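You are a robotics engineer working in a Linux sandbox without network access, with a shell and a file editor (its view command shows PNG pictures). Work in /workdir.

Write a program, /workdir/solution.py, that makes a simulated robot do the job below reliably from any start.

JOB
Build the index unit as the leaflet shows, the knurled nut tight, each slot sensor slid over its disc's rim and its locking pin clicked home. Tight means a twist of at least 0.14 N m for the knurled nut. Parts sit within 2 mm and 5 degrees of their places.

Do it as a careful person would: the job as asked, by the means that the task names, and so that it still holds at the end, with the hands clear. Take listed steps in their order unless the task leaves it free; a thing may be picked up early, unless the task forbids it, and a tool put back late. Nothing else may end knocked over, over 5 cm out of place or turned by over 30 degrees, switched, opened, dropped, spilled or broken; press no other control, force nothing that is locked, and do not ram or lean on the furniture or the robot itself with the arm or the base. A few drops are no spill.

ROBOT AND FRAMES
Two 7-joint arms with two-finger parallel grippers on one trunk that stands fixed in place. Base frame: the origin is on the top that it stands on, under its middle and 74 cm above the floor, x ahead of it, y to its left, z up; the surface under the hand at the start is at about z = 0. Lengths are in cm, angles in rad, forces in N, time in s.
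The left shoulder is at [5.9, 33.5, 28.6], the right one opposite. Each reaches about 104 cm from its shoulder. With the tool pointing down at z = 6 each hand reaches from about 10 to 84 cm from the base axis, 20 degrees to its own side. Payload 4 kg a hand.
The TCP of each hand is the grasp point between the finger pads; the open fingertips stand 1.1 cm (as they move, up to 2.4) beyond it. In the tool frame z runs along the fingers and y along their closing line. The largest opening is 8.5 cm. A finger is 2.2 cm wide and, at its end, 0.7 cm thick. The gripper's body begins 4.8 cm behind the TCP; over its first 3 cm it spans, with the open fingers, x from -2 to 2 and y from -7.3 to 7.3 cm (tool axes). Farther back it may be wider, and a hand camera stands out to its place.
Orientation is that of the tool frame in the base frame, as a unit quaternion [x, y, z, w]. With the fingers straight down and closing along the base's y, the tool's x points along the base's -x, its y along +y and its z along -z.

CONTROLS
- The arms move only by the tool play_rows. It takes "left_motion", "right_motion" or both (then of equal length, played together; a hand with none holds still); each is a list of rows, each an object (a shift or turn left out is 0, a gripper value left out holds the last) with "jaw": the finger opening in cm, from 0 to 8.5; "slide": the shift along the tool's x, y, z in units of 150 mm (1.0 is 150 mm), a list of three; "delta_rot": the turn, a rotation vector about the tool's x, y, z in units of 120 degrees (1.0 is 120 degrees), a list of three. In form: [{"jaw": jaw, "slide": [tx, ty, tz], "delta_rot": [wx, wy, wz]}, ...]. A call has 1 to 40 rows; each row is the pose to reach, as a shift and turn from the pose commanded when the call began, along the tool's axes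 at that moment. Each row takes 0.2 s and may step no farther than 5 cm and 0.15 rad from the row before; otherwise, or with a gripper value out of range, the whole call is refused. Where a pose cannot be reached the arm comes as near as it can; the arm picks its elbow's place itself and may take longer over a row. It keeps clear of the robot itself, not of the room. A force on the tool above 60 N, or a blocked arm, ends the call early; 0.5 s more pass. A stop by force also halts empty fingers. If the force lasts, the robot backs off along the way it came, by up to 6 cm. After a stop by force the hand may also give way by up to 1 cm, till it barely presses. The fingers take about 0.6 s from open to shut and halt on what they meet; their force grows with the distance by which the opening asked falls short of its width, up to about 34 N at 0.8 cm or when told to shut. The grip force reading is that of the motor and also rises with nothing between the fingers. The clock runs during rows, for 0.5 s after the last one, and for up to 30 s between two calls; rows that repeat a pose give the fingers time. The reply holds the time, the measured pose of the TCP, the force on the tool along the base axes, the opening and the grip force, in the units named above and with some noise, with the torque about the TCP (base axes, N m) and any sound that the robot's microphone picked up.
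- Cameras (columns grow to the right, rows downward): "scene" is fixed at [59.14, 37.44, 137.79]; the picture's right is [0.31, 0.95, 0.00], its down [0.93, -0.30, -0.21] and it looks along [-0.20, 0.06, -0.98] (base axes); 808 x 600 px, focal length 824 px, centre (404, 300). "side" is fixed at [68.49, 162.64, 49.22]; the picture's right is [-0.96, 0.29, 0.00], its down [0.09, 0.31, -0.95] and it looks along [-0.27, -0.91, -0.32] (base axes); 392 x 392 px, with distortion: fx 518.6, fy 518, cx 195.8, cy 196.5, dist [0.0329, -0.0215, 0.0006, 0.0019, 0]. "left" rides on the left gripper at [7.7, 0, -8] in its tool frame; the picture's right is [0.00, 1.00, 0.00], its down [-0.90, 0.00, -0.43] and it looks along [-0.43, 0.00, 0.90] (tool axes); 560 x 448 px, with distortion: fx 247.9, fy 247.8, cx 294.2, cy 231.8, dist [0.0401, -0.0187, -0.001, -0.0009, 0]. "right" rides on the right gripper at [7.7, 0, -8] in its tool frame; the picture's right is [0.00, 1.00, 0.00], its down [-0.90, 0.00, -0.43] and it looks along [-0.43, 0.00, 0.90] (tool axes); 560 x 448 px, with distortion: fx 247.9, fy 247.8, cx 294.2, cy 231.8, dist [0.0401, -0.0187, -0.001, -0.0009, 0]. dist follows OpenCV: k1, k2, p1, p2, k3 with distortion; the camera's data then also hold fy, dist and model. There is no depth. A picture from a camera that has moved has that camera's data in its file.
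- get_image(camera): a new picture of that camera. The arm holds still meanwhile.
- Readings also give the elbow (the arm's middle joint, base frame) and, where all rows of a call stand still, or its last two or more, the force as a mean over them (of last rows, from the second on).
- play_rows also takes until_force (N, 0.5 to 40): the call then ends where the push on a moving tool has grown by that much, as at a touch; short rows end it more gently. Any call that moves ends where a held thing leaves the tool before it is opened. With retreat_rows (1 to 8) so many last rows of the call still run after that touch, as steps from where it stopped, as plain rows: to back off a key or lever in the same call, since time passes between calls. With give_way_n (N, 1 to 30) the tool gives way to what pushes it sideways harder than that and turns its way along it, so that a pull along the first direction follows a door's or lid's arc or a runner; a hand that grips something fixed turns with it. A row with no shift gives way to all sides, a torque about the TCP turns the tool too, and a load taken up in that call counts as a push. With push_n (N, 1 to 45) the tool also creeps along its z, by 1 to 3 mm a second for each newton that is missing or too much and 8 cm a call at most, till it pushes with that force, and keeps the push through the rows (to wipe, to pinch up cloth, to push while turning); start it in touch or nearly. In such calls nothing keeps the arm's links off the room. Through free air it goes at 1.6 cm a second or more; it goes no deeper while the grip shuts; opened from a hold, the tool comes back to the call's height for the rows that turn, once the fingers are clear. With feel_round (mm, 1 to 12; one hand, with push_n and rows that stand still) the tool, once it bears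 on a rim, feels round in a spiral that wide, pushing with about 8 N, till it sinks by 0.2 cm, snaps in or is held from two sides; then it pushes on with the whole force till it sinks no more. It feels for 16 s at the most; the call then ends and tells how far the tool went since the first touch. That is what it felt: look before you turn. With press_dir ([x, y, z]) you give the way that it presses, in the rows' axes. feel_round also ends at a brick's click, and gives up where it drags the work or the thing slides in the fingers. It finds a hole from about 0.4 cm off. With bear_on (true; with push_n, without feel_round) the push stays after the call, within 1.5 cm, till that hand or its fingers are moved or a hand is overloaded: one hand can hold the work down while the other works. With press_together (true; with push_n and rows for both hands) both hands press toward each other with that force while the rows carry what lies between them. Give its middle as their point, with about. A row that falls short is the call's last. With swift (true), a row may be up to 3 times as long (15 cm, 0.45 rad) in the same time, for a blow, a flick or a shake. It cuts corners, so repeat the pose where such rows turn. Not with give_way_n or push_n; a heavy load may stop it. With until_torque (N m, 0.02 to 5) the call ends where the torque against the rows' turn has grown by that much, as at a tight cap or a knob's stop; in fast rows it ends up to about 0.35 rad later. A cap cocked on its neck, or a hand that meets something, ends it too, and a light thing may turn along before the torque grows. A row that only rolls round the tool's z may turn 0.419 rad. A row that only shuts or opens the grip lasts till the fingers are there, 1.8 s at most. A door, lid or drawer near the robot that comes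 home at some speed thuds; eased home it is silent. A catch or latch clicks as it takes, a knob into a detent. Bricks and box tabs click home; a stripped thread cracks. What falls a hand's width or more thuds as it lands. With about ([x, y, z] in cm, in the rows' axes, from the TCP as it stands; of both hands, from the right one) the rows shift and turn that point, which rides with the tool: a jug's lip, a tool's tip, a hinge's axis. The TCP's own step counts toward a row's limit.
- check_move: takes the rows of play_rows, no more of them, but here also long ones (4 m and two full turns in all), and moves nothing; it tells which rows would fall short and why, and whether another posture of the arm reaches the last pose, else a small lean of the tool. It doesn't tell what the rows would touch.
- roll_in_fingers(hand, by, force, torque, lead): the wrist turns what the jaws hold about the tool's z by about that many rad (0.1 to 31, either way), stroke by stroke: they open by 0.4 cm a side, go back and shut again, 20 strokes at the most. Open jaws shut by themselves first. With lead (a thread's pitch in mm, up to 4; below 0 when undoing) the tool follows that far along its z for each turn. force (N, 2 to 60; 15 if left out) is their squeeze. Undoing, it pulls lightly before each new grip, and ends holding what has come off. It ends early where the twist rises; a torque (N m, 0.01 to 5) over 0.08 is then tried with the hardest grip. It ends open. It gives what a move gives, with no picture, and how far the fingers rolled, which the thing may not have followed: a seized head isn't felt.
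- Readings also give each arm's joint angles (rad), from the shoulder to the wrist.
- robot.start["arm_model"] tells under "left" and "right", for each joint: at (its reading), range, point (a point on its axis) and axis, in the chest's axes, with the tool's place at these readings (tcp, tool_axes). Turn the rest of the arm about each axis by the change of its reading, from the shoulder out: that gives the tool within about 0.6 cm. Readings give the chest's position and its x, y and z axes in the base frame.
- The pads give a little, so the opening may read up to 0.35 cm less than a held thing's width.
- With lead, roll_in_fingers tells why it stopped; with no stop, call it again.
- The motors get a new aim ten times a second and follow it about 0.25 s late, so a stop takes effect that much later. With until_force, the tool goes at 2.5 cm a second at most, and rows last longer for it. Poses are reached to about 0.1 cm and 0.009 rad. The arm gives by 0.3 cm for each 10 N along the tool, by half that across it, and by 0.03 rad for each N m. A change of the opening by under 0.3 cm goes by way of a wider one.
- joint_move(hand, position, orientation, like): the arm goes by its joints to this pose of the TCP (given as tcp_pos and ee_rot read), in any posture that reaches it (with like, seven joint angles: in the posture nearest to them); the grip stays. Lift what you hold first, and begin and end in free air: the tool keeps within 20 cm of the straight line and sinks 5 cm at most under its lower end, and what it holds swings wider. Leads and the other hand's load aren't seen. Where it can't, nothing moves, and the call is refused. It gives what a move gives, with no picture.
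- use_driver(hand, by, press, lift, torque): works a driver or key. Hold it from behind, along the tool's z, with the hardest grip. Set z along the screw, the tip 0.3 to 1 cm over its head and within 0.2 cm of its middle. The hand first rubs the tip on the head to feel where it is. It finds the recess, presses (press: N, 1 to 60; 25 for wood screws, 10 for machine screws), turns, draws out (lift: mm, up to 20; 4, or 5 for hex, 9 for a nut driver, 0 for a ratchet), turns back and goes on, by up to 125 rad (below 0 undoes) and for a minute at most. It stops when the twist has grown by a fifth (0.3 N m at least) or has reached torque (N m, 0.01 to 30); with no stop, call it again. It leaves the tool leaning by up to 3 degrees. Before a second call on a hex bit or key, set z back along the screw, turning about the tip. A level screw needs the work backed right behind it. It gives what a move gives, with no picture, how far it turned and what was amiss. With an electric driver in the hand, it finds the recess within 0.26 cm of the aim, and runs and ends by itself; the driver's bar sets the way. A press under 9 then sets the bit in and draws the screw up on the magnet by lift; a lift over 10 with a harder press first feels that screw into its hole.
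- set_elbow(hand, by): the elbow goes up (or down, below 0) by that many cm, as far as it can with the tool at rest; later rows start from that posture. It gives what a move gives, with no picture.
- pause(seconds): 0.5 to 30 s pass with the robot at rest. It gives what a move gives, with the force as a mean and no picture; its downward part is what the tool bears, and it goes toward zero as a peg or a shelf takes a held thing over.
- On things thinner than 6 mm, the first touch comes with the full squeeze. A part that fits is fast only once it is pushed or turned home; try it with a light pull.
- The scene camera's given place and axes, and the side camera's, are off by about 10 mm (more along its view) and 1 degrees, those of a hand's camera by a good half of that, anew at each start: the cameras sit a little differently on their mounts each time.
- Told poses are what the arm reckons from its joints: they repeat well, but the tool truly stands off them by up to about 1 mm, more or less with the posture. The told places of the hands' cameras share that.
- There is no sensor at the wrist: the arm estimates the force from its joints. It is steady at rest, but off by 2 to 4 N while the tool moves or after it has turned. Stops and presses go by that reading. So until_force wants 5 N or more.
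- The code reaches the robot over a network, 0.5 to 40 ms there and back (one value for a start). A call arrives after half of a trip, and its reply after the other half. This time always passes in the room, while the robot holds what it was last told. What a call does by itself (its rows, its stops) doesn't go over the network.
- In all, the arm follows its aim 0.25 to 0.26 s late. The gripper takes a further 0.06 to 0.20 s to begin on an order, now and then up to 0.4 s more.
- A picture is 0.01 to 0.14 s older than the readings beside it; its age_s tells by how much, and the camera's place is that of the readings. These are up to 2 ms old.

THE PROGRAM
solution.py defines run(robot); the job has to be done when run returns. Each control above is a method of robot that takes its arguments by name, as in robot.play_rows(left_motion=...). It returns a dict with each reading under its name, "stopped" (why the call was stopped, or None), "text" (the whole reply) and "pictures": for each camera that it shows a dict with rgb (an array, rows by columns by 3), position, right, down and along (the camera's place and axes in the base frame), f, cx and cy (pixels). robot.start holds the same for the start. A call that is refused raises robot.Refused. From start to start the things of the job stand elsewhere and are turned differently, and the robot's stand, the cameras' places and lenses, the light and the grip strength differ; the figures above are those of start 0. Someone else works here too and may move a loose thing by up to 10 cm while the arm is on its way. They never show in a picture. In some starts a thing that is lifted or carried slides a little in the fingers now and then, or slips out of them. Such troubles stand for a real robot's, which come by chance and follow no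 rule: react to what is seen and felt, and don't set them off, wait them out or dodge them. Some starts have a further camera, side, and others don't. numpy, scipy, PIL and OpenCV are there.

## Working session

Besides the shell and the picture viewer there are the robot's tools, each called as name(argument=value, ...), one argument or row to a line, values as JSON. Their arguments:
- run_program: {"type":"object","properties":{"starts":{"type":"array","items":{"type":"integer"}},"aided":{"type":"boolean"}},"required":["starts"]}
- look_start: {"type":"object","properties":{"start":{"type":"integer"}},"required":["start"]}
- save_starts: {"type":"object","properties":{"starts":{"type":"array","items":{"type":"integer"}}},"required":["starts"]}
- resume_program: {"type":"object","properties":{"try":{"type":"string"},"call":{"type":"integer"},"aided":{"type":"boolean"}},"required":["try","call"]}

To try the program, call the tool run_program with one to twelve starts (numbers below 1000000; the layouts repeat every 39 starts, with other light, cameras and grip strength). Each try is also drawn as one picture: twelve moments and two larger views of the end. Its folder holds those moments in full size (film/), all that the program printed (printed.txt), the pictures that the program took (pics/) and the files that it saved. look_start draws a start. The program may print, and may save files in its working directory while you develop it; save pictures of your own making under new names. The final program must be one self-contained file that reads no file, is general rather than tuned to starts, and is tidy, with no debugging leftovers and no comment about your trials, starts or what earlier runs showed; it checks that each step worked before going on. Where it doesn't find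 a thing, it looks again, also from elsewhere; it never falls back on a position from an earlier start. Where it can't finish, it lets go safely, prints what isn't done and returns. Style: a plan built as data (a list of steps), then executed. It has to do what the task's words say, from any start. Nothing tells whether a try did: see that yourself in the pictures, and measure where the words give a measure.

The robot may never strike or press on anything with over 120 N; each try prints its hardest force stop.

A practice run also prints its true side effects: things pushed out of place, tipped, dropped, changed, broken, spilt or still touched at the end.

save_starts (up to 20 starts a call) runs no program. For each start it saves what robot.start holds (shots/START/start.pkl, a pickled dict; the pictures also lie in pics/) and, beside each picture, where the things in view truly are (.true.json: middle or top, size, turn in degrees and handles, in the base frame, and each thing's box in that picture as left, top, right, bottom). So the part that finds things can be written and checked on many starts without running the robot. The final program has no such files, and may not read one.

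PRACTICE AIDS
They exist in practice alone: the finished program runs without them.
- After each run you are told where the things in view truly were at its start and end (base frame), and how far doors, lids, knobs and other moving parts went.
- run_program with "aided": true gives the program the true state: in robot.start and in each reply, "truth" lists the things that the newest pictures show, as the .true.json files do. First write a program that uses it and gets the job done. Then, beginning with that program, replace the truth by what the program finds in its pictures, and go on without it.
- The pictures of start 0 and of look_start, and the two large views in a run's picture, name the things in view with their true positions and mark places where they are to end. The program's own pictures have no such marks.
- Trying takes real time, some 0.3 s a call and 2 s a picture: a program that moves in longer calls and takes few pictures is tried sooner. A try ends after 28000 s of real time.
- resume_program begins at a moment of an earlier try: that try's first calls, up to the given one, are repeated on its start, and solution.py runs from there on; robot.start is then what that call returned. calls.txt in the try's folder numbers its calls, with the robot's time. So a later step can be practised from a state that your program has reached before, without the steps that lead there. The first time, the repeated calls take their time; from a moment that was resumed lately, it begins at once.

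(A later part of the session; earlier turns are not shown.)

```bash
cd /workdir && cat src/30_vision.py src/40_chain.py
```

```text
# ------------------------------------------------------------------ vision

TOLD_MOUNT = pose(7.7, 0, -8, pitch=-25.46) @ pose(yaw=90)
TABLE_COLOUR = np.array([172, 166, 150])
STAY = np.zeros((1, 3))
ODDS_ASKEW = 0.85  # what a fit is worth that was free to lean


class Camera(NamedTuple):
    """The hand camera's place on the tool, its colour gains, and a margin round the fingers (px)."""
    mount: np.ndarray = TOLD_MOUNT
    gains: np.ndarray = np.ones(3)
    margin: int = 20


def ramp(values, zero, one):
    return np.clip((values - zero) / (one - zero), 0, 1)


def blur(image, sigma):
    return cv2.GaussianBlur(image, (0, 0), sigma)


def sample(image, pixels, interpolation=cv2.INTER_LINEAR):
    """The image's values at an array of pixels; zero outside it."""
    count = pixels.size // 2
    table = np.zeros((count // 256 + 1, 256, 2), np.float32)
    table.ravel()[:pixels.size] = pixels.ravel()
    values = cv2.remap(image, table, None, interpolation).reshape(-1, *image.shape[2:])
    return values[:count].reshape(*pixels.shape[:-1], *image.shape[2:])


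def paint_maps(image, scale):
    """For each paint, how much each pixel looks like it, from 0 to 1; scale is in px per cm."""
    hue, saturation, value = cv2.split(cv2.cvtColor(image, cv2.COLOR_RGB2HSV))
    coarse = cv2.resize(image, None, fx=1 / scale, fy=1 / scale, interpolation=cv2.INTER_AREA)
    around = cv2.resize(cv2.medianBlur(cv2.convertScaleAbs(coarse), 11), image.shape[1::-1])

    def tint(middle, width, pale):
        return ramp(np.abs(wrap(hue - middle)), width + 6, width) * ramp(saturation, pale, pale + 0.15)

    return dict(red=tint(355, 15, 0.2), orange=tint(23, 8, 0.4), gold=tint(48, 10, 0.25),
                green=tint(130, 35, 0.25), blue=tint(218, 15, 0.4), dark=ramp(value, 130, 80),
                black=0.6 * ramp(value, 70, 45) + 0.4 * ramp(value, 160, 110) * ramp(saturation, 0.5, 0.35),
                steel=ramp(np.abs(image - around).max(2), 5, 30) * ramp(saturation, 0.4, 0.25) * ramp(value, 35, 55))


def edge_field(image):
    """Squared gradients with their angle doubled, so that both polarities add up."""
    image = blur(image, 0.6)
    across, down = cv2.Scharr(image, -1, 1, 0) / 32, cv2.Scharr(image, -1, 0, 1) / 32
    return np.dstack([np.mean(across ** 2 - down ** 2, 2), np.mean(2 * across * down, 2)])


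class View:
    """A picture of the hand's camera, and where the tool stood for it."""

    FAINT_EDGE = 12

    def __init__(self, picture, tool, jaw, camera):
        self.picture, self.tool, self.jaw, self.camera = picture, tool, jaw, tool @ camera.mount
        image = np.float32(picture['rgb'] * camera.gains)
        paints = paint_maps(image, picture['f'] / max(self.camera[2, 3], 10))
        self.paints = {paint: np.uint8(255 * shares) for paint, shares in paints.items()}
        self.edges = edge_field(image)
        self.clear_edges = self.edges / (np.linalg.norm(self.edges, axis=2)[..., None] + self.FAINT_EDGE)
        self.open = np.ones(picture['rgb'].shape[:2], np.uint8)
        for corners in fingers(jaw) + [PALM]:
            cv2.fillConvexPoly(self.open, cv2.convexHull(np.int32(self.pixels(tool, corners))), 0)
        self.open = cv2.erode(self.open, None, iterations=camera.margin)

    def project(self, x, y, z):
        """Pixels of points that are given in the camera's frame."""
        lens, depth = self.picture, np.maximum(z, 1)
        k1, k2, p1, p2, k3 = map(float, lens.get('dist', [0] * 5))
        x, y = x / depth, y / depth
        square = np.minimum(x * x + y * y, 2.5)
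        gain = 1 + square * (k1 + square * (k2 + square * k3)) + 2 * (p1 * y + p2 * x)
        return np.stack([lens['cx'] + lens['f'] * (x * gain + p2 * square),
                         lens['cy'] + lens.get('fy', lens['f']) * (y * gain + p1 * square)], -1)

    def pixels(self, frame, points):
        return self.project(*apply(inverse(self.camera) @ frame, points).T)

    def moved_pixels(self, points, moves):
        """One row of pixels for each move of the points."""
        points, moves = apply(inverse(self.camera), points), moves @ self.camera[:3, :3]
        return self.project(*np.add(points.T[:, None], moves.T[..., None], dtype=np.float32, order='C'))

    def paint_at(self, paint, points, moves=STAY):
        return sample(self.paints[paint], self.moved_pixels(points, moves)) / 255

    def sees(self, points, blockers=()):
        seen = sample(self.open, self.pixels(np.eye(4), points), cv2.INTER_NEAREST) > 0
        for shape, frame in blockers:
            seen[seen] = ~shape.hides(apply(inverse(frame), points[seen]), (inverse(frame) @ self.camera)[:3, 3])
        return seen

    def outline(self, shape, frame, blockers=()):
        """The shape's edge points in view, their pixels and the edges' normals in the picture."""
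        points, ways = shape.outline((inverse(frame) @ self.camera)[:3, 3])
        seen = self.sees(apply(frame, points), blockers)
        pixels = self.pixels(frame, points[seen])
        runs = self.pixels(frame, points[seen] + 0.01 * ways[seen]) - pixels
        return points[seen], pixels, np.arctan2(runs[:, 0], -runs[:, 1])

    def find_edges(self, pixels, normals, reach):
        """How far along each normal the picture's edge lies, and how clear it is."""
        steps = np.linspace(-reach, reach, 21)
        around = pixels[:, None] + steps[:, None] * unit(normals)[:, None]
        energy = np.sum(sample(self.edges, around, cv2.INTER_CUBIC) * unit(2 * normals)[:, None], 2)
        before, here, after = energy[:, :-2], energy[:, 1:-1], energy[:, 2:]
        peaks = np.where((here > before) & (here > after) & (here > 0), here, 0)
        best = np.argmax(peaks ** 0.25 * np.exp(-(steps[1:-1] / reach) ** 2), 1)
        before, here, after, peak = [table[np.arange(len(best)), best] for table in (before, here, after, peaks)]
        nudge = np.clip((after - before) / (2 * np.maximum(2 * here - before - after, 1e-6)), -1, 1)
        return steps[best + 1] + nudge * reach / 10, peak / (peak + self.FAINT_EDGE)


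def edge_scores(shape, frame, views, moves=STAY, blockers=()):
    """The share of the outline that the pictures bear out, for each small move of the shape."""
    total, count = np.zeros(len(moves)), 5
    for view in views:
        points, _, normals = view.outline(shape, frame, blockers)
        edges = sample(view.clear_edges, view.moved_pixels(apply(frame, points), moves))
        total += np.tensordot(edges, np.float32(unit(2 * normals)))
        count += len(points)
    return total / count


def paint_scores(shape, frame, views, moves=STAY, blockers=()):
    """How well the shape's painted faces show their paints, for each small move of the shape."""
    product = 1
    for prism in shape.painted:
        total, count, face = np.full(len(moves), 0.5), 1, apply(frame, prism.face)
        for view in views:
            seen = face[view.sees(face, blockers if prism.solid else [*blockers, (shape, frame)])]
            total += view.paint_at(prism.paint, seen, moves).sum(1)
            count += len(seen)
        product *= total / count
    return product ** (1 / len(shape.painted))


def adjust(shape, views, placing, spread, reaches=(4, 2.5, 1.5), blockers=()):
    """Fit the numbers in placing(numbers, view), the shape's pose, to the pictures' edges."""
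    spread = np.array(spread, float)
    scaled = np.zeros(len(spread))
    for reach in reaches:
        matches = []
        for view in views:
            points, pixels, normals = view.outline(shape, placing(scaled * spread, view), blockers)
            if len(points):
                offsets, weights = view.find_edges(pixels, normals, reach)
                matches.append((view, points, unit(normals), np.sum(pixels * unit(normals), 1) + offsets, weights))

        def misfits(trial):
            rows = [trial]
            for view, points, normals, targets, weights in matches:
                error = np.sum(view.pixels(placing(trial * spread, view), points) * normals, 1) - targets
                rows.append(weights * error / np.sqrt(1 + (3 * error / reach) ** 2))
            return np.concatenate(rows)

        scaled = least_squares(misfits, scaled, method='lm', max_nfev=12 * len(spread)).x
    return scaled * spread


def paint_from_above(paint, points, views, blockers):
    total, weight = 0, 0.3
    for view in views:
        seen = view.sees(points, blockers) / (1 + np.sum((points - view.camera[:3, 3]) ** 2, 1) / 50 ** 2)
        total += seen * view.paint_at(paint, points)[0]
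        weight += seen
    return np.float32(total / weight)


def spots(prism, rest, views, area, blockers):
    """Places where the pictures agree on a round patch like this prism, the clearest first."""
    step = 0.4
    axes = [np.arange(low, high, step) for low, high in area]
    layer = grid(*axes, apply(rest, prism.middle)[2:])
    sigma = 0.75 * prism.offsets.mean() / step
    image = blur(paint_from_above(prism.paint, layer, views, blockers).reshape(len(axes[0]), -1), sigma)
    xx, xy, yy = [cv2.Sobel(image, -1, 2 - down, down) for down in range(3)]
    patch = -(xx + yy + 0.7 * np.hypot(xx - yy, 2 * xy)) * sigma ** 2 / 4
    peaks = np.flatnonzero((patch == cv2.dilate(patch, None, iterations=2)) & (patch > 0.05))
    return layer[peaks[np.argsort(-patch.flat[peaks])]]


def nearest_views(views, point, blockers):
    seeing = [view for view in views if view.sees(point[None], blockers)[0]]
    return sorted(seeing, key=lambda view: np.linalg.norm(view.camera[:3, 3] - point))[:4]


def settle(shape, frame, views, blockers=(), reaches=(2.5, 1.5), rise=0.05, tipping=False):
    """The frame, shifted and turned on the table, or tipped too, till it fits the pictures best."""
    middle = apply(frame, shape.middle)

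    def placing(numbers, view=None):
        return pose(*middle + numbers[:3], *numbers[3:]) @ shift(-middle) @ frame

    return placing(adjust(shape, views, placing, [0.5, 0.5, rise, 4] + [10, 10] * tipping, reaches, blockers))


def likeness(shape, frame, views, blockers=()):
    edges, paints = [scores(shape, frame, views, STAY, blockers)[0] for scores in (edge_scores, paint_scores)]
    return edges * np.sqrt(paints)


def best_fit(shape, frames, moves, views, blockers=()):
    scores = np.array([edge_scores(shape, frame, views, moves, blockers) for frame in frames])
    frame, move = np.unravel_index(scores.argmax(), scores.shape)
    return shift(moves[move]) @ frames[frame]


def settle_askew(shape, frame, views, blockers):
    """The frame, fitted to a thing that may have caught on something and leans."""
    middle = apply(frame, shape.middle)
    frames = [pose(*middle, 0, *tip) @ shift(-middle) @ frame for tip in grid(*[range(-16, 17, 8)] * 2)]
    frame = best_fit(shape, frames, grid(*[np.linspace(-0.3, 0.3, 9)] * 2, [-0.3, 0, 0.3]), views, blockers)
    return settle(shape, frame, views, blockers, (5, 3, 1.5), rise=0.3, tipping=True)


def clearance(points, things):
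    return np.min([shape.distance(apply(inverse(frame), points)) for shape, frame in things], 0)


def by_paint(shape, rest, turns, views, area, blockers):
    """Rough frames of the shape, resting so, on the patches of its paint."""
    moves = grid(*[np.linspace(-0.8, 0.8, 9)] * 2, [0])
    about_spot = shift(-apply(rest, shape.painted[0].middle)) @ rest
    for spot in spots(shape.painted[0], rest, views, area, blockers)[:12]:
        near = nearest_views(views, spot, blockers)[:3]
        frames = np.array([pose(*spot, 360 * turn / turns) @ about_spot for turn in range(turns)])
        paints = np.array([paint_scores(shape, frame, near, moves[::2]).max() for frame in frames])
        if near and paints.max() > 0.15:
            yield best_fit(shape, frames[paints > 0.75 * paints.max()], moves, near, blockers)


def by_edges(shape, rest, turns, views, area, blockers):
    """Rough frames of the shape, resting so: the best in each tile of the area, at each turn."""
    size, step = (10, 0.25) if turns > 1 else (5, 0.25) if np.ptp(area[0]) > 15 else (5, 0.08)
    moves = grid(*[np.arange(-size / 2, size / 2, step)] * 2, [0])
    middle = apply(rest, shape.middle)
    for tile in grid(*[np.arange(low + size / 2, high, size) for low, high in area], middle[2:]):
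        near = nearest_views(views, tile, blockers)[:3]
        for turn in range(turns * bool(near)):
            yield best_fit(shape, [pose(*tile, 360 * turn / turns) @ shift(-middle) @ rest], moves, near, blockers)


def best_first(found):
    return sorted(found, key=lambda sighting: -sighting[0])


def can_rest(shape, frame, known):
    """Whether the shape is borne by the table or a known thing there, and neither inside one nor round one."""
    points = apply(frame, shape.points)
    room = np.minimum(clearance(points, known), points[:, 2])
    if room.min() > 0.5 or np.mean(room < -0.35) > 0.03 or clearance(apply(frame, [shape.middle]), known)[0] < 0.1:
        return False
    others = np.vstack([apply(place, other.points) for other, place in known])
    return np.sum(clearance(others, [(shape, frame)]) < -0.4) < 3


def sightings(shape, rests, views, area, known, tipping=False):
    """Where the shape may rest so in that area, apart from the known things: (likeness, frame), the best first."""
    blockers = [(other, frame) for other, frame in known if other in (EASEL, ARM_BASE, TRUNK)]
    patch = shape.painted[0]

    def near(frame):
        return nearest_views(views, apply(frame, shape.middle), blockers)

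    def score(frame):
        return likeness(shape, frame, near(frame), blockers) * min(len(near(frame)) / 2, 1) * shape.odds(frame)

    rough = []
    for rest, turns in rests:
        plain = patch.paint == 'steel' or lean(rest) > 0 and not patch.solid
        rough += (by_edges if plain else by_paint)(shape, rest, turns, views, area, blockers)
    found = [(0, np.eye(4))]
    for frame in sorted((frame for frame in rough if can_rest(shape, frame, known)), key=score)[-12:]:
        frame = settle(shape, frame, near(frame), blockers)
        found.append((score(frame), frame))
        if tipping:
            frame = settle_askew(shape, frame, near(frame), blockers)
            found.append((ODDS_ASKEW * score(frame) * can_rest(shape, frame, known), frame))
    return best_first(found)


def find_turn(shape, frame, views, blockers=()):
    """The frame of a round thing, turned till its flat or notch fits the pictures."""
    frames = [frame @ pose(yaw=yaw) for yaw in range(360)]
    scores = [edge_scores(shape, frame, views, STAY, blockers)[0] for frame in frames]
    return frames[gaussian_filter1d(scores, 3, mode='wrap').argmax()]


def find_notch(frame, views, blockers):
    """The home disc's frame, turned to where its rim changes shade; dark things may show through the notch."""
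    ring, total = apply(frame, at_height(2.45 * unit(np.radians(np.arange(-90, 270))), 0.2)), 0
    for view in views:
        shade = np.log(sample(view.picture['rgb'], view.pixels(np.eye(4), ring)).mean(1) + 10)
        total += view.sees(ring, blockers) * np.minimum(np.abs(shade - median_filter(shade, 61, mode='wrap')), 0.6)
    return frame @ pose(yaw=gaussian_filter1d(total, 6, mode='wrap').argmax())


def find_leaflet(views, plate):
    """The leaflet leans somewhere behind the plate and roughly faces it."""
    frames = [plate @ pose(0, 18, 0.4, yaw, roll=60) for yaw in np.arange(-35, 35, 0.7)]
    near = nearest_views(views, apply(plate, [0, 22, 10]), ())
    frame = best_fit(LEAFLET, frames, np.outer(np.arange(-12, 15, 0.25), plate[:3, 1]), near)
    frame = best_fit(LEAFLET, [frame], np.outer(np.arange(-25, 25, 0.2), frame[:3, 0]), near)
    frame = settle(LEAFLET, frame, near)
    return edge_scores(LEAFLET, frame, near)[0], frame


def calibrate(views, plate):
    """From pictures of the plate: the camera's true place on the hand, and the plate's frame."""
    spread = np.array([0.6, 0.6, 1, 0.01, 0.01, 0.01, 2, 2, 0.05, 3])
    moves = grid(*[np.linspace(-2.5, 2.5, 25)] * 2, [0])
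    marks = grid([-2, 2], [-2, 2], [1.2])
    views = [view for view in views if view.sees(apply(plate, marks)).all()]
    fits = {}
    for view in views:
        frame = best_fit(PLATE, [plate @ pose(z=z, yaw=yaw) for z, yaw in grid([-1, 0, 1], [-2, 0, 2])], moves, [view])
        frame = settle(PLATE, frame, [view], rise=1)
        if edge_scores(PLATE, frame, [view])[0] > 0.5:
            fits[view] = view.pixels(frame, marks)

    def placing(numbers, view):
        return view.camera @ inverse(view.tool @ TOLD_MOUNT @ twist(numbers[:6])) @ plate @ pose(*numbers[6:])

    def misfits(numbers):
        errors = [view.pixels(placing(numbers, view), marks) - pixels for view, pixels in fits.items()]
        return np.r_[np.ravel(errors), numbers / spread]

    rough = least_squares(misfits, 0 * spread, x_scale=spread, loss='soft_l1').x
    fine = rough + adjust(PLATE, views, lambda numbers, view: placing(rough + numbers, view), spread, (3, 2, 1.5))
    plate = plate @ pose(*fine[6:])
    table = apply(plate, at_height(circle(11), 0))
    colours = [sample(view.picture['rgb'], view.pixels(np.eye(4), table))[view.sees(table)] for view in views]
    gains = TABLE_COLOUR / np.median(np.vstack(colours), 0)
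    return Camera(TOLD_MOUNT @ twist(fine[:6]), gains, 3), pose(*plate[:2, 3], 0, heading(plate[:, 0]))


def held_pose(shape, hold, view, broad):
    """The pose of a held thing in the tool's frame, after it may have slid or swung in the fingers.

    One picture tells a large swing only of a broad thing."""
    pads = view.tool @ pose(z=fingertip(view.jaw) - 0.6)
    slides = np.outer(np.arange(-0.9, 0.3 + 0.6 * broad, 0.03), [0, 0, 1])

    def moved(frame, x, z, swing):
        return raised(pads @ pose(x, pitch=swing) @ inverse(pads) @ frame, z)

    def fit(swings, spread):
        rough = best_fit(shape, [moved(view.tool @ hold, 0, 0, swing) for swing in swings], slides, [view])
        frame = moved(rough, *adjust(shape, [view], lambda numbers, _: moved(rough, *numbers), spread, (3, 1.5)))
        return edge_scores(shape, frame, [view])[0], inverse(view.tool) @ frame

    score, steady = fit([0], [0.01, 0.3, 1])
    free_score, swung = fit(range(-18, 19, 2), [0.05, 0.3, 5])
    return swung if broad and free_score > score + 0.06 else steady


# -------------------------------------------------------------- kinematics

class Chain:
    """Forward and inverse kinematics of one arm, from the model that the robot tells."""

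    LIMIT_MARGINS = np.array([0.1, 0.1, 0.1, 0.04, 0.1, 0.05, 0.3])

    def __init__(self, start, side):
        model = start['arm_model'][side]
        chest = shift(start['chest position'])
        chest[:3, :3] = np.transpose(start['chest axes'])
        tool = shift(model['tcp'])
        tool[:3, :3] = Rotation.from_matrix(np.transpose(model['tool_axes'])).as_matrix()
        self.tool = chest @ tool
        self.at = np.array(model['at'])
        self.axes = np.array(model['axis']) @ chest[:3, :3].T
        self.points = apply(chest, model['point'])
        self.low = np.array(model['range'])[:, 0] + self.LIMIT_MARGINS
        self.high = np.array(model['range'])[:, 1] - self.LIMIT_MARGINS
        self.shoulder = np.r_[self.points[0, :2], self.points[1, 2]]
        ends = [self.shoulder, self.points[3], self.points[5], self.tool[:3, 3]]
        self.upper, self.fore, self.hand = np.linalg.norm(np.diff(ends, axis=0), axis=1)

    def forward(self, joints):
        """The tool's pose and its Jacobian."""
        moved, axes, points = np.eye(4), [], []
        for axis, point, angle in zip(self.axes, self.points, joints - self.at):
            axes.append(moved[:3, :3] @ axis)
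            points.append(apply(moved, point))
            moved = moved @ twist(np.r_[point, axis * angle]) @ shift(-point)
        tool = moved @ self.tool
        return tool, np.hstack([np.cross(axes, tool[:3, 3] - points), axes]).T

    def wrist(self, tool):
        return tool[:3, 3] - self.hand * tool[:3, 2] - self.shoulder

    def elbow_bend(self, tool):
        span = np.sum(self.wrist(tool) ** 2) - self.upper ** 2 - self.fore ** 2
        return np.arccos(np.clip(span / (2 * self.upper * self.fore), -1, 1))

    def spans(self, tool):
        return 0.3 < self.elbow_bend(tool) < self.high[3]

    def posture(self, goal):
        """Rough joint angles for a tool pose, elbow up and wrist unflipped."""
        wrist, bend = self.wrist(goal), self.elbow_bend(goal)
        reach = np.hypot(*wrist[:2])
        upper = np.arctan2(reach, wrist[2]) - np.arctan2(
            self.fore * np.sin(bend), self.upper + self.fore * np.cos(bend))
        fingers = np.pi - np.arctan2(goal[:2, 2] @ wrist[:2] / reach, -goal[2, 2])
        swing = np.radians(heading(wrist)) * self.axes[0, 2]
        joints = np.array([swing, upper, 0, bend, 0, fingers - upper - bend, 0])
        joints[6] = np.radians(heading((inverse(self.forward(joints)[0]) @ goal)[:, 0]))
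        return joints

    def solve(self, goal, near=None):
        """Joint angles for a tool pose, elbow up; None if there are none.

        Going on from the angles near, it may use up most of the margins at the limits."""
        if near is None and not self.spans(goal):
            return None
        joints, slack = (self.posture(goal), 0) if near is None else (near, 0.7 * self.LIMIT_MARGINS)
        low, high, scale = self.low - slack, self.high + slack, np.array([1, 1, 1, 30, 30, 30])
        for _ in range(25):
            joints = np.clip(joints, low, high)
            tool, jacobian = self.forward(joints)
            error = np.r_[goal[:3, 3] - tool[:3, 3], untwist(goal @ inverse(tool))[3:]] * scale
            if np.linalg.norm(error) < 0.05:
                return joints
            step, free = np.zeros(7), jacobian * scale[:, None]
            for _ in range(3):
                free = free * ~((step < 0) & (joints <= low) | (step > 0) & (joints >= high))
                step = free.T @ np.linalg.solve(free @ free.T + 4 * np.eye(6), error)
            joints = joints + step / max(1, np.abs(step).max() / 0.3)
        return None
```

```bash
cd /workdir && cat src/50_arm.py src/60_bench.py
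```

```text
# --------------------------------------------------------------------- arm

class Trouble(Exception):
    """Something did not go as planned."""


class OutOfReach(Trouble):
    """The arm cannot get to a pose."""


class Stuck(Exception):
    """There is no way to go on."""


class Arm:
    """One arm. It keeps its aim, the pose last commanded, since rows count from there."""

    def __init__(self, robot, side):
        self.robot, self.side, self.chain = robot, side, Chain(robot.start, side)
        self.reply = robot.start
        self.aim = self.tool()
        self.sounds = ''

    def reading(self, name):
        return self.reply[f'{self.side}_{name}']

    def tool(self):
        return twist(np.r_[self.reading('tcp_pos'), Rotation.from_quat(self.reading('ee_rot')).as_rotvec()])

    def jaw(self):
        return self.reading('gripper_width')

    def joints(self):
        return np.array(self.reading('joint angles'))

    def call(self, control, goal, **arguments):
        """Runs a control that is to end at goal; tells whether it ran to its end."""
        try:
            self.reply = control(**arguments)
        except self.robot.Refused as refusal:
            raise OutOfReach(f'a move was refused: {refusal}') from refusal
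        self.sounds += str(self.reply.get('heard', ''))
        short = any('out of reach' in key for key in self.reply)
        self.aim = self.tool() if short or self.reply['stopped'] else goal
        if short:
            raise OutOfReach('the arm fell short of a pose')
        return not self.reply['stopped']

    def play(self, poses, jaw=None, **stops):
        """Goes through the poses; tells whether it got to the last."""
        for first in range(0, len(poses), 20):
            part = poses[first:first + 20]
            steps = [untwist(inverse(self.aim) @ goal) for goal in part]
            rows = [dict(slide=list(step[:3] / 15), delta_rot=list(step[3:] / np.radians(120))) for step in steps]
            if jaw is not None:
                rows[0]['jaw'] = float(jaw)
            if not self.call(self.robot.play_rows, part[-1], **{f'{self.side}_motion': rows}, **stops):
                return False
        return True

    def line(self, goal, pace=2.0, **options):
        step = untwist(inverse(self.aim) @ goal)
        count = int(max(np.linalg.norm(step[:3]) / pace, np.linalg.norm(step[3:]) / 0.1)) + 1
        return self.play([self.aim @ twist(step * (row + 1) / count) for row in range(count)], **options)

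    def go_straight(self, goal):
        return apart(self.aim, goal) < 0.01 or self.line(goal)

    def lift(self, height, pace=1.0):
        """Goes up and clear, in spite of a stop on the way. Only a free hand stands where the arm aims."""
        goal = raised(self.aim, height)
        if not self.line(goal, pace):
            self.line(goal, pace)
        self.aim = self.tool()

    def turn(self, centre, angle, sink=0.0, pace=8.0, **options):
        """Turns about the upright line through centre, sinking as a screw does."""
        shares = np.linspace(0, 1, int(abs(angle) / pace) + 2)[1:]
        return self.play([raised(turned(self.aim, centre, angle * s), -sink * s) for s in shares], **options)

    def grip(self, jaw):
        self.play([self.aim], jaw)

    def swing(self, joints, goal):
        turn = Rotation.from_matrix(goal[:3, :3]).as_quat()
        return self.call(self.robot.joint_move, goal, hand=self.side, position=list(goal[:3, 3]),
                         orientation=list(turn), like=list(joints))

    def sweep(self, joints, goal=None):
        """Goes straight to these joint angles. If that tips what it holds, the arm does it only by rows."""
        goal = self.chain.forward(joints)[0] if goal is None else goal
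        try:
            return self.swing(joints, goal)
        except OutOfReach:
            count = int(np.abs(joints - self.joints()) @ [20, 20, 10, 15, 8, 8, 8]) + 2
            way = np.linspace(self.joints(), joints, count)[1:-1]
            return self.play([self.chain.forward(angles)[0] for angles in way] + [goal])

    def lift_elbow(self):
        with suppress(self.robot.Refused):
            self.reply = self.robot.set_elbow(hand=self.side, by=30)

    def view(self, camera):
        picture = self.robot.get_image(camera=self.side)['pictures'][self.side]
        axes = Rotation.from_matrix(np.c_[picture['right'], picture['down'], picture['along']])
        tool = twist(np.r_[self.reading('tcp_pos'), axes.as_rotvec()])
        tool[:3, :3] = tool[:3, :3] @ TOLD_MOUNT[:3, :3].T
        return View(picture, tool, self.jaw(), camera)


# ------------------------------------------------------------------- bench

TABLE = [(-8, 80), (-4, 85)]
# Where the hand stands to look over the table: bearing and distance from its shoulder.
SURVEY = [(55, 48), (25, 48), (-5, 48), (-35, 40), (-70, 28), (-105, 19), (-30, 24), (15, 24), (55, 24)]
SURVEY_HEIGHT = 33
FAINT, FAIR, PLAIN, BEYOND_DOUBT = 0.1, 0.24, 0.33, 0.5  # how like a thing something is in the pictures
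LEVERS = [40, 40, 20, 30, 15, 15, 6]  # about how far the hand goes for one rad of each joint
# Looks at the plate that calibrate the camera: yaw from the wrist's middle, tilt, sight, distance.
CALIBRATION = [(130, 0, 10, 24), (130, -30, 28, 19), (60, 25, 5, 19), (45, 0, 25, 18), (0, -30, 28, 19),
               (0, 25, 5, 19), (-45, 0, 0, 18), (-60, 25, 5, 19), (-130, -30, 28, 19), (-130, 0, 25, 18)]


def around(frame, reach):
    return [(middle - reach, middle + reach) for middle in frame[:2, 3]]


class Bench:
    """What stands on the table, and how the working arm looks at it and gets round it."""

    def __init__(self, arm):
        self.arm, self.chain = arm, arm.chain
        self.camera = Camera()
        x, y, _ = arm.chain.shoulder
        self.things = {'left base': (ARM_BASE, pose(x, y)), 'right base': (ARM_BASE, pose(x, -y)),
                       'trunk': (TRUNK, pose())}
        self.load = np.zeros((0, 4))
        self.shunned = []  # poses that the arm did not get to
        self.failed = []  # sweeps that it did not get through, as their first and last joint angles

    def frame(self, name):
        return self.things[name][1]

    def others(self, name):
        return [thing for other, thing in self.things.items() if other != name]

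    def easy_yaw(self, point):
        """The hand's yaw at that point with the wrist in the middle of its range."""
        return heading(self.chain.shoulder - point[:3])

    def gaps(self, tool, jaw, floor=0.0):
        """The room that the hand and its load have to spare, toward each thing and the floor."""
        points, margins = np.hsplit(np.vstack([hand_points(round(jaw, 1)), self.load]), [3])
        distances = [shape.distance(apply(inverse(frame) @ tool, points)) for shape, frame in self.things.values()]
        return (np.array(distances + [apply(tool, points)[:, 2] - floor]) - margins.T).min(1)

    def strain(self, tool, jaw, heights):
        """How awkward it is to hold the hand at those heights above the pose; infinite if it can't be."""
        poses = [raised(tool, height) for height in heights]
        shunned = any(np.allclose(tool[:2], bad[:2], atol=[0.2, 0.2, 0.1, 1]) for bad in self.shunned)
        if shunned or not all(map(self.chain.spans, poses)):
            return np.inf
        gaps = np.min([self.gaps(goal, jaw) for goal in poses], 0)
        if gaps.min() < 0 or self.chain.solve(poses[-1]) is None or (joints := self.chain.solve(tool)) is None:
            return np.inf
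        wound = abs(joints[6]) / self.chain.high[6]
        return 3 * np.sum(np.maximum(1 - gaps / 1.5, 0) ** 2) + 0.4 * wound ** 2 + 3 * (wound > 0.99)

    def leg(self, start, joints, goal, room, ceiling):
        """The lowest way up, over and down to goal with that much room: poses, and the joints of its sweep."""
        lowest, final = int(min(start[2, 3], goal[2, 3], ceiling)), self.chain.solve(goal)
        for height in range(lowest, ceiling + 1, 3):
            up, over = [raised(end, max(0, height - end[2, 3])) for end in (start, goal)]
            first, last = joints, self.chain.solve(over)
            if height > start[2, 3] or joints is None:
                first = self.chain.solve(up, joints)
                if first is None or first[5] >= self.chain.high[5]:
                    break
            if last is None or final is not None and abs(last[0] - final[0]) > 1:
                continue
            if any(np.allclose([first, last], bad, atol=0.5) for bad in self.failed):
                continue
            way = np.linspace(first, last, int(np.abs((last - first) * LEVERS).max()) + 2)
            floor = 8 if apart(up, over) > 12 else 0
            tools = (self.chain.forward(angles)[0] for angles in np.roll(way, 1, 0))
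            if all(self.gaps(tool, self.arm.jaw(), floor).min() > room for tool in tools):
                return up, over, goal, way
        return None

    def route(self, goal):
        """The legs of a way to goal, by way of a lookout if there is no straight one; None if there is no way."""
        start, joints = self.arm.aim, self.arm.joints()
        bearings = sorted(range(-160, 61, 20), key=lambda angle: abs(angle - heading(self.chain.wrist(goal))))
        hubs = [self.lookout(bearing, distance, yaw, height) for distance, height in ((23, 21), (17, SURVEY_HEIGHT))
                for bearing, yaw in grid(bearings, [-90, 90])]
        for limits in (1.2, 35), (0.5, 35), (0.1, 50), (0, 35):
            if leg := self.leg(start, joints, goal, *limits):
                return [leg]
            for hub in hubs:
                if (second := self.leg(hub, None, goal, *limits)) and (first := self.leg(start, joints, hub, *limits)):
                    return [first, second]
        return None

    def follow(self, up, over, down, way):
        """Goes along a leg; tells whether the arm could."""
        arm = self.arm
        sweeps = [(way[len(way) // 2], None)] * int(np.ptp(way, axis=0)[:6].max() > 1.2) + [(way[-1], over)]
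        try:
            if arm.go_straight(up) and all(arm.sweep(*sweep) for sweep in sweeps) and arm.go_straight(down):
                return True
        except OutOfReach:
            self.failed.append(way[[0, -1]])
            return False
        raise Trouble(f'the arm was stopped on its way: {arm.reply["stopped"]}')

    def travel(self, goal):
        for _ in range(5):
            legs = self.route(goal)
            if legs is None:
                break
            if all(self.follow(*leg) for leg in legs):
                return
        self.shunned.append(goal)
        raise OutOfReach('there is no free way')

    def view(self):
        return self.arm.view(self.camera)

    def view_from(self, tool):
        self.travel(tool)
        return self.view()

    def vantage(self, point, yaw, tilt, sight, distance):
        """The tool's pose that has the point that far from the camera, sight degrees toward the fingers."""
        seen = shift(self.camera.mount[:3, 3]) @ pose(pitch=-sight) @ pose(z=distance)
        return tool_pose(point, self.easy_yaw(point) + yaw, tilt) @ shift(-seen[:3, 3])

    def can_stand(self, tool):
        return all(self.strain(tool, jaw, (0, 3, 8)) < 0.7 for jaw in (2.5, 5.4, self.arm.jaw()))

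    def views_over(self, point, distance, wanted_yaw=0):
        """A pair of pictures from above the point, side by side."""
        yaws = sorted(range(-150, 151, 30), key=lambda yaw: abs(yaw - wanted_yaw))
        for extra, aside, tilt, yaw in grid([0, 3, 7, 12], [0, -4, 4], [0, 12, -20, 25, -35], yaws):
            middle = self.vantage(point, yaw, tilt, np.clip(5 - tilt, -5, 30), distance + extra)
            tools = [middle @ pose(y=aside + side) for side in (-5, 5)]
            if all(map(self.can_stand, tools)):
                return [self.view_from(tool) for tool in tools]
        raise OutOfReach('there is no room to look')

    def lookout(self, bearing, distance, yaw, height=SURVEY_HEIGHT):
        return tool_pose(apply(pose(*self.chain.shoulder[:2], height, bearing), [distance, 0, 0]), bearing + yaw)

    def survey(self, yaw=-90):
        return [self.view_from(self.lookout(*place, yaw)) for place in SURVEY]

    def sightings(self, name, shape, views, area):
        """Ever longer lists of where the views may show the thing.

        It is taken to be flat on the table, then on its side, then on top of something, then leaning on it."""
        others, close = self.others(name), np.ptp(area[0]) < 15
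        tops = [frame[2, 3] + prism.high for other, frame in others if lean(frame) < 10 for prism in other.solids]
        levels = [level for level in 0.65 * np.unique(np.round(np.array([0, *tops]) / 0.65)) if level < 11]
        flat = [(rest, turns) for rest, turns in shape.rests if stands(rest) or upside_down(rest)]
        perched = [(raised(rest, level), turns) for level in levels
                   for rest, turns in (shape.rests if level < (3 if close else 1.5) else flat)]
        leaning = [(shape.grounded(pose(pitch=pitch) @ rest), 60)
                   for rest, _ in shape.rests for pitch in (-36, -20, -10, 10, 20, 36) if close]
        found = []
        for rests, tipping in (flat, False), (shape.rests, False), (perched, close), (leaning, close):
            found = best_first(found + sightings(shape, rests, views, area, others, tipping))
            yield found

    def shows(self, name, view):
        """Whether the view has the thing where it is thought to be."""
        (shape, frame), others = self.things[name], self.others(name)
        seen = settle(shape, frame, [view], others, (4, 2.5, 1.5))
        return apart(seen, frame) < 0.4 and edge_scores(shape, seen, [view], STAY, others)[0] > 0.22

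    def sits_square(self, name, view):
        """Whether the view has the thing in its place, and not caught on an edge."""
        (shape, frame), others = self.things[name], self.others(name)
        fits = settle(shape, frame, [view], others, (4, 2.5, 1.5), rise=0.3), settle_askew(shape, frame, [view], others)
        square, askew = [edge_scores(shape, fit, [view], STAY, others)[0] for fit in fits]
        return self.shows(name, view) and square > askew - 0.28

    def is_gone(self, name, view):
        """Whether the view has the thing's place in sight, and not the thing."""
        shape, frame = self.things[name]
        in_sight = view.sees(apply(frame, shape.points), self.others(name)).mean() > 0.8
        return in_sight and apart(frame, view.camera) < 30 and not self.shows(name, view)

    def learn(self, views, plate, survey):
        """Calibrates on these views of the plate, then finds the leaflet; gives the survey, corrected."""
        self.camera, plate = calibrate(views, plate)
        survey = [View(view.picture, view.tool, view.jaw, self.camera) for view in survey]
        score, leaflet = find_leaflet(survey, plate)
        if score < 0.3:
            raise Trouble('the leaflet was not made out')
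        self.things.update(plate=(PLATE, plate), leaflet=(EASEL, leaflet))
        return survey

    def get_bearings(self, parts):
        """Finds the plate, calibrates the camera on it and notes where all else stands."""
        survey = self.survey()
        score, plate = sightings(PLATE, PLATE.rests, survey, TABLE, self.others('plate'))[0]
        if score < 0.12:
            raise Trouble('the plate was not found')
        self.learn(survey, plate, survey)
        tools = [self.vantage(self.frame('plate')[:3, 3], *look) for look in CALIBRATION]
        close = [self.view_from(tool) for tool in tools if self.can_stand(tool)]
        survey = self.learn(close + survey, self.frame('plate'), survey)
        for name, shape in [('board', BOARD)] + [(part.name, part.shape) for part in parts]:
            self.things.pop(name, None)
            for rests, least in (shape.rests[:1], 0.2), (shape.rests, 0.05):
                score, frame = sightings(shape, rests, survey, TABLE, self.others(name))[0]
                if score > least:
                    self.things[name] = shape, frame
                    break
```

```bash
cd /workdir && head -300 src/70_job.py
```

```text
# ------------------------------------------------------------------- parts

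class Part(NamedTuple):
    name: str
    shape: Shape
    kind: str  # ring, rod, pin and nut fit at any turn; keyed has a D bore; a sensor slides along its channel
    seat: np.ndarray  # its place on the plate
    entry: float  # how far above its seat it may first meet something
    width: float  # across the grip
    grip: float  # the fingertips' height above its foot
    push: float = 9  # the force that seats it, N


class Grip(NamedTuple):
    tool: np.ndarray
    width: float
    opening: float


PARTS = [
    Part('bearing', BEARING, 'ring', pose(z=1.7), 0.8, 3.2, 0.95),
    Part('shaft', SHAFT, 'rod', pose(z=1.8), 1.5, 1.15, 3.0),
    Part('pulley', PULLEY, 'keyed', pose(z=4.1), 5.9, 4.0, 0.3),
    Part('slotted disc', SLOTTED_DISC, 'keyed', pose(z=5.9), 4.1, 2.4, 0.33),
    Part('spacer', SPACER, 'ring', pose(z=7.0), 3.0, 2.0, 0.2),
    Part('home disc', HOME_DISC, 'keyed', pose(z=8.0), 2.0, 2.4, 0.33),
    Part('nut', NUT, 'nut', pose(z=9.9), 0.1, 2.6, 0.35, 6),
    Part('short sensor', SHORT_SENSOR, 'sensor', pose(3.73, 0, 1.2), 0.3, 2.0, 3.4),
    Part('tall sensor', TALL_SENSOR, 'sensor', pose(-3.73, 0, 1.2, 180), 0.3, 2.0, 4.8),
    Part('first pin', PIN, 'pin', pose(6.1, 0, 0.4), 1.8, 1.5, 2.1, 20),
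    Part('second pin', PIN, 'pin', pose(-6.1, 0, 0.4), 1.8, 1.5, 2.1, 20)]
PART = {part.name: part for part in PARTS}
# Colourful parts are found first, so that the drab ones are not taken for them.
FINDING_ORDER = sorted(PARTS, key=lambda part: (part.shape.drab, -part.width))

ATTEMPTS = 8
TILTS = [0, 5, -5, 11, -11, 16, -16, 23, -23, 32, -32, 45, -45, 55, -55, -62]
PAD = 1.1  # half a finger's width
OPENINGS = 1.4, 0.4  # how much wider than a part the fingers come down round it, with room and without
RUN_IN = 2.5  # how far behind its seat a sensor is set down
STROKE, PITCH, NUT_HOME, NUT_PRESS, PRESS_JAW = 260, 0.125, 9.15, 46, 1.2
NUDGES = [(0, 0)] + [radius * unit(np.radians(angle)) for radius, step in ((0.1, 90), (0.2, 45), (0.32, 30))
                     for angle in range(0, 360, step)]


def slant(tool):
    return 180 - lean(tool)


def standing_handles(part, frame, corner):
    """Where a standing part can be gripped: the pads' middle, the hand's yaws from there, and the width."""
    places = [(0, part.grip, range(0, 360, 15))]
    if part.kind == 'sensor':
        places = [(0.55, part.grip, (0, 180)), (0.9, part.grip, (0, 180)), (-0.15, part.grip + 0.8, (0, 180)),
                  (-0.55, part.grip, (90, 270))]
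    return [(frame @ pose(x, 0, z + corner), yaws, part.width) for x, z, yaws in places]


def fallen_handles(part, frame, corner):
    """The same for a fallen part: round all of it, or across a stretch of its length."""
    shape, along = part.shape, pose(yaw=heading(frame[:, 2]))
    lengthwise = (90, 270) * int(abs(lean(frame) - 90) < 8 or shape.height < 2)
    bites = [(shape.points, range(0, 360, 45) if upside_down(frame) else lengthwise)]
    for z in [] if upside_down(frame) else [min(part.grip + corner, shape.height), *np.arange(0.5, shape.height, 1.5)]:
        touched = [prism for prism in shape.solids if prism.low - PAD < z < prism.high + PAD]
        bites.append((at_height(np.vstack([prism.corners for prism in touched]), z), (0, 180)))
    for points, yaws in bites:
        points = apply(inverse(along) @ frame, points)
        (x, y, _), width = (points.min(0) + points.max(0)) / 2, np.ptp(points[:, int(0 in yaws)])
        ground = max(shape.heights(frame).min(), points[:, 2].min() - 0.3)
        for room in (0.15, 0.4) * int(width < 7):
            yield along @ pose(x, y, ground + room + corner), yaws, width


def grips(part, frame, tilt):
    """The grips with that tilt on the part. A tilted pad reaches lower, with its corner."""
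    corner = PAD * np.abs(unit(np.radians(tilt))).sum()
    for middle, yaws, width in (standing_handles if stands(frame) else fallen_handles)(part, frame, corner):
        for yaw in yaws:
            yield middle @ tool_pose([0, 0, 0], yaw, tilt) @ pose(z=PAD - fingertip(width)), width


class Handler:
    """Finds parts, picks them up and puts them in their places, with the left arm."""

    def __init__(self, robot):
        self.arm, self.idle_arm = Arm(robot, 'left'), Arm(robot, 'right')
        self.bench = Bench(self.arm)
        self.loose, self.examined = set(PART), set()
        self.sides = cycle([90, -90, 60, -120, 120, -60])  # the hand's yaws for second looks
        self.hold = None  # the held part's pose in the tool's frame
        self.flat = 0.0  # the shaft's turn on the plate

    def plate(self):
        return self.bench.frame('plate')

    def wound(self, tool):
        """How far the wrist is wound from the middle of its range."""
        return wrap(heading(-tool[:, 0]) - self.bench.easy_yaw(tool[:, 3]))

    # ---- finding a part

    def guesses(self, part):
        """Frames where the part may be: where it was last, then nearby, then anywhere."""
        bench = self.bench

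        def likely(views, area):
            for found in bench.sightings(part.name, part.shape, views, area):
                yield from [frame for score, frame in found[:6] if score > FAIR]
            yield from [frame for score, frame in found[:6] if score > FAINT]

        if part.name in bench.things:
            last = bench.frame(part.name)
            yield last
            with suppress(OutOfReach):
                views = [view for yaw in (-90, 90) for view in bench.views_over(last[:3, 3] * [1, 1, 0], 28, yaw)]
                yield from likely(views, around(last, 20))
        for yaw in 90, -90:
            yield from likely(bench.survey(yaw), TABLE)

    def over_seat(self, part, views):
        """How well the views show the part on its way into its seat, upright or caught askew."""
        shape, others = part.shape, self.bench.others(part.name)
        heights = np.outer(np.arange(0, part.entry + 0.1, 0.1), [0, 0, 1])
        upright = best_fit(shape, [self.plate() @ part.seat], heights, views, others)
        upright = settle(shape, upright, views, others, rise=0.3)
        askew = settle_askew(shape, upright, views, others)
        return [(odds * likeness(shape, frame, views, others), frame) for odds, frame in ((1, upright), (0.7, askew))]

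    def examine(self, part, guess):
        """Looks for the part from close by: its likeness, its frame, and the views.

        It takes a second pair of views unless, at the first look, the part plainly stands there."""
        bench, point = self.bench, apply(guess, part.shape.middle)
        bench.things[part.name] = part.shape, guess
        first_look = part.name not in self.examined
        self.examined.add(part.name)
        views, area = [], around(shift(point), 5)
        for side in 0, next(self.sides):
            views += bench.views_over(np.r_[point[:2], min(point[2], 5)], 14 + part.shape.height / 2, side)
            stages = bench.sightings(part.name, part.shape, views, area)
            score, frame = next(stages)[0]
            if score > PLAIN and first_look and apart(frame, guess) < 0.6:
                return score, frame, views
        found = [(score, frame)] + self.over_seat(part, views)
        while best_first(found)[0][0] < BEYOND_DOUBT and (more := next(stages, None)):
            found += more
        return *best_first(found)[0], views

    def search(self, part):
        """Notes where the part is; gives the close views that show it."""
        tried = []
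        for guess in self.guesses(part):
            if any(apart(guess, other) < 2.5 for other in tried):
                continue
            tried.append(guess)
            try:
                score, frame, views = self.examine(part, guess)
                if score > 0.8 * FAIR and np.hypot(*(frame - guess)[:2, 3]) > 3:
                    score, frame, views = self.examine(part, frame)
            except OutOfReach:
                continue
            if score > FAIR * (0.95 if part.shape.drab else 1.2):
                frame = find_turn(part.shape, frame, views) if part.kind == 'keyed' and stands(frame) else frame
                self.bench.things[part.name] = part.shape, frame
                return views
        raise Stuck(f'the {part.name} was not found')

    def follow_neighbours(self, part, views):
        """Looks for the loose parts that are missing from the views; tells whether any has moved."""
        bench, moved = self.bench, False
        for name in sorted(self.loose & bench.things.keys() - {part.name}):
            if all(bench.is_gone(name, view) for view in views):
                last = bench.frame(name)
                self.search(PART[name])
                moved |= apart(last, bench.frame(name)) > 0.5
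        return moved

    # ---- choosing a grip

    def seats(self, part):
        seat = self.plate() @ part.seat
        yaws = {'keyed': [self.flat], 'sensor': [0]}.get(part.kind, range(0, 360, 15))
        return [seat @ pose(yaw=yaw) for yaw in yaws]

    def seat_strain(self, part, tool, width):
        too_steep = slant(tool) > {'nut': 3, 'sensor': 46}.get(part.kind, 66)
        if too_steep or abs(width - part.width) > 0.2 or part.kind == 'nut' and abs(self.wound(tool) - STROKE / 2) > 8:
            return np.inf
        strain = self.bench.strain(tool, width + 1, (0, 2, part.entry + 3))
        if part.kind == 'sensor':
            behind = shift(RUN_IN * (self.plate() @ part.seat)[:3, 0]) @ tool
            strain = max(strain, self.bench.strain(behind, width, (0, 3)))
        return strain

    def rests(self, part, postures, heights=(0,)):
        """Free places in front of the plate where a part can be set down and gripped anew."""
        spots = [self.plate() @ pose(x, y) for y, x in grid([-9, -13, -17], [-12, -6, -18, 0, -24, 6])]
        free = [spot for spot in spots if self.arm.chain.spans(tool_pose(spot[:3, 3], 0))
                and clearance(apply(spot, at_height(circle(2.5), 1)), self.bench.others(part.name)).min() > 2.5]
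        postures = [part.shape.grounded(shift(-apply(posture, part.shape.middle)) @ posture) for posture in postures]
        return [spot @ pose(z=z, yaw=yaw) @ posture
                for spot in free[:2] for z, yaw in grid(heights, range(0, 360, 30)) for posture in postures]

    def rest_strain(self, part, tool, width):
        return self.bench.strain(tool, width + 1, (0, 3))

    def drop_strain(self, part, tool, width):
        """For a place where the part is let go before it bears: the lower, the better."""
        return self.rest_strain(part, tool, width) + tool[2, 3]

    def pick_strain(self, tool, jaw):
        return self.bench.strain(tool, jaw, (0, 2, 5, 12))

    def promising(self, part, places):
        """Those of the places from where a second grip takes the part to its seat, or stands it up."""
        seat = self.seats(part)[0]
        holds = [(inverse(place) @ tool, width) for place in places[:1] for tilt in TILTS
                 for tool, width in grips(part, place, tilt)]
        holds = [(hold, width) for hold, width in holds if hold[2, 2] < -0.6
                 and (not stands(places[0]) or np.isfinite(self.seat_strain(part, seat @ hold, width)))]
        return [place for place in places
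                if any(self.pick_strain(place @ hold, width + OPENINGS[0]) < 6 for hold, width in holds)]

    def choose(self, part, places, strain, opening):
        """The easiest grip that takes the part to one of the places, and that place; or None."""
        frame, places = self.bench.frame(part.name), np.reshape(places, (-1, 4, 4))
        best, choice, known = np.inf, None, {}
        for tilt in TILTS:
            if choice and abs(tilt) > slant(choice[0].tool) + 13.5:
                break
            for start, width in grips(part, frame, tilt):
                ends = places @ (inverse(frame) @ start)
                level = (np.abs(ends[:, 2, 1]) < 0.3) & (ends[:, 2, 2] < -0.4)
                if not level.any():
                    continue
                picking = self.pick_strain(start, width + opening) + slant(start) / 20
                for place, end in zip(places[level], ends[level]):
                    key = tuple(end.round(2).flat)
                    if picking < best and key not in known:
                        known[key] = strain(part, end, width) + slant(end) / 20
                    if picking + known.get(key, 0) < best:
                        best, choice = picking + known[key], (Grip(start, width, width + opening), place)
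        return choice

    def destinations(self, part):
        """Lists of places that the part may go to next, the best first: each with its strain, and if they are seats.

        A fallen part is stood up, or tipped till it falls over by itself, or just brought into the open."""
        frame = self.bench.frame(part.name)
        if stands(frame) or part.kind in ('rod', 'pin'):
            yield self.seats(part), self.seat_strain, True
        if not stands(frame):
            leaning = [[pose(pitch=pitch)] for pitch in ((0,) if part.kind in ('rod', 'pin') else (0, 18, 33))]
            tipped = [pose(pitch=75) @ pose(yaw=spin) for spin in range(0, 360, 45) if upside_down(frame)]
            for postures in *leaning, tipped:
                yield self.rests(part, postures, [0, 0.3, 0.6, 0.9]), self.drop_strain, False
        places = self.rests(part, [pose() if stands(frame) else frame])
        yield self.promising(part, places), self.rest_strain, False
        yield places, self.rest_strain, False

    def plan_move(self, part):
        """A grip, a place, and whether that is the part's seat."""
        for opening in OPENINGS:
            for places, strain, seated in self.destinations(part):
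                if choice := self.choose(part, places, strain, opening):
                    return *choice, seated
        raise Trouble(f'the {part.name} cannot be gripped where it is')

    # ---- handling

    def pick(self, part, grip, views):
        """Grips the part; gives the frame where it stands."""
        arm, bench = self.arm, self.bench
        seen = bench.frame(part.name)
        arm.grip(grip.opening)
        views = [*views, bench.view_from(raised(grip.tool, part.shape.heights(seen).max() + 5 - grip.tool[2, 3]))]
        if not bench.shows(part.name, views[-1]):
            raise Trouble(f'the {part.name} is no longer there')
        frame = settle(part.shape, seen, views, bench.others(part.name), rise=0.3)
        if stands(frame) and part.kind != 'sensor':
            frame[:3, :3] = seen[:3, :3]
        tool = frame @ inverse(seen) @ grip.tool
        if stands(frame) and part.kind == 'keyed':
            frame = find_turn(part.shape, frame, views)
        if not arm.line(tool, 0.5, until_force=10) and apart(arm.aim, tool) > 0.3:
            raise Trouble(f'the fingers met something above the {part.name}')
        arm.grip(0)
        if abs(arm.jaw() - grip.width) > 0.4:
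            raise Trouble(f'the fingers missed the {part.name}')
        self.hold = inverse(arm.tool()) @ frame
        self.hold[1, 3] = (inverse(tool) @ frame)[1, 3]
        del bench.things[part.name]
        return frame

    def carry(self, part, place):
        """Brings the held part to just above the place."""
        self.bench.load = at_height(apply(self.hold, part.shape.points), 0.1)
```

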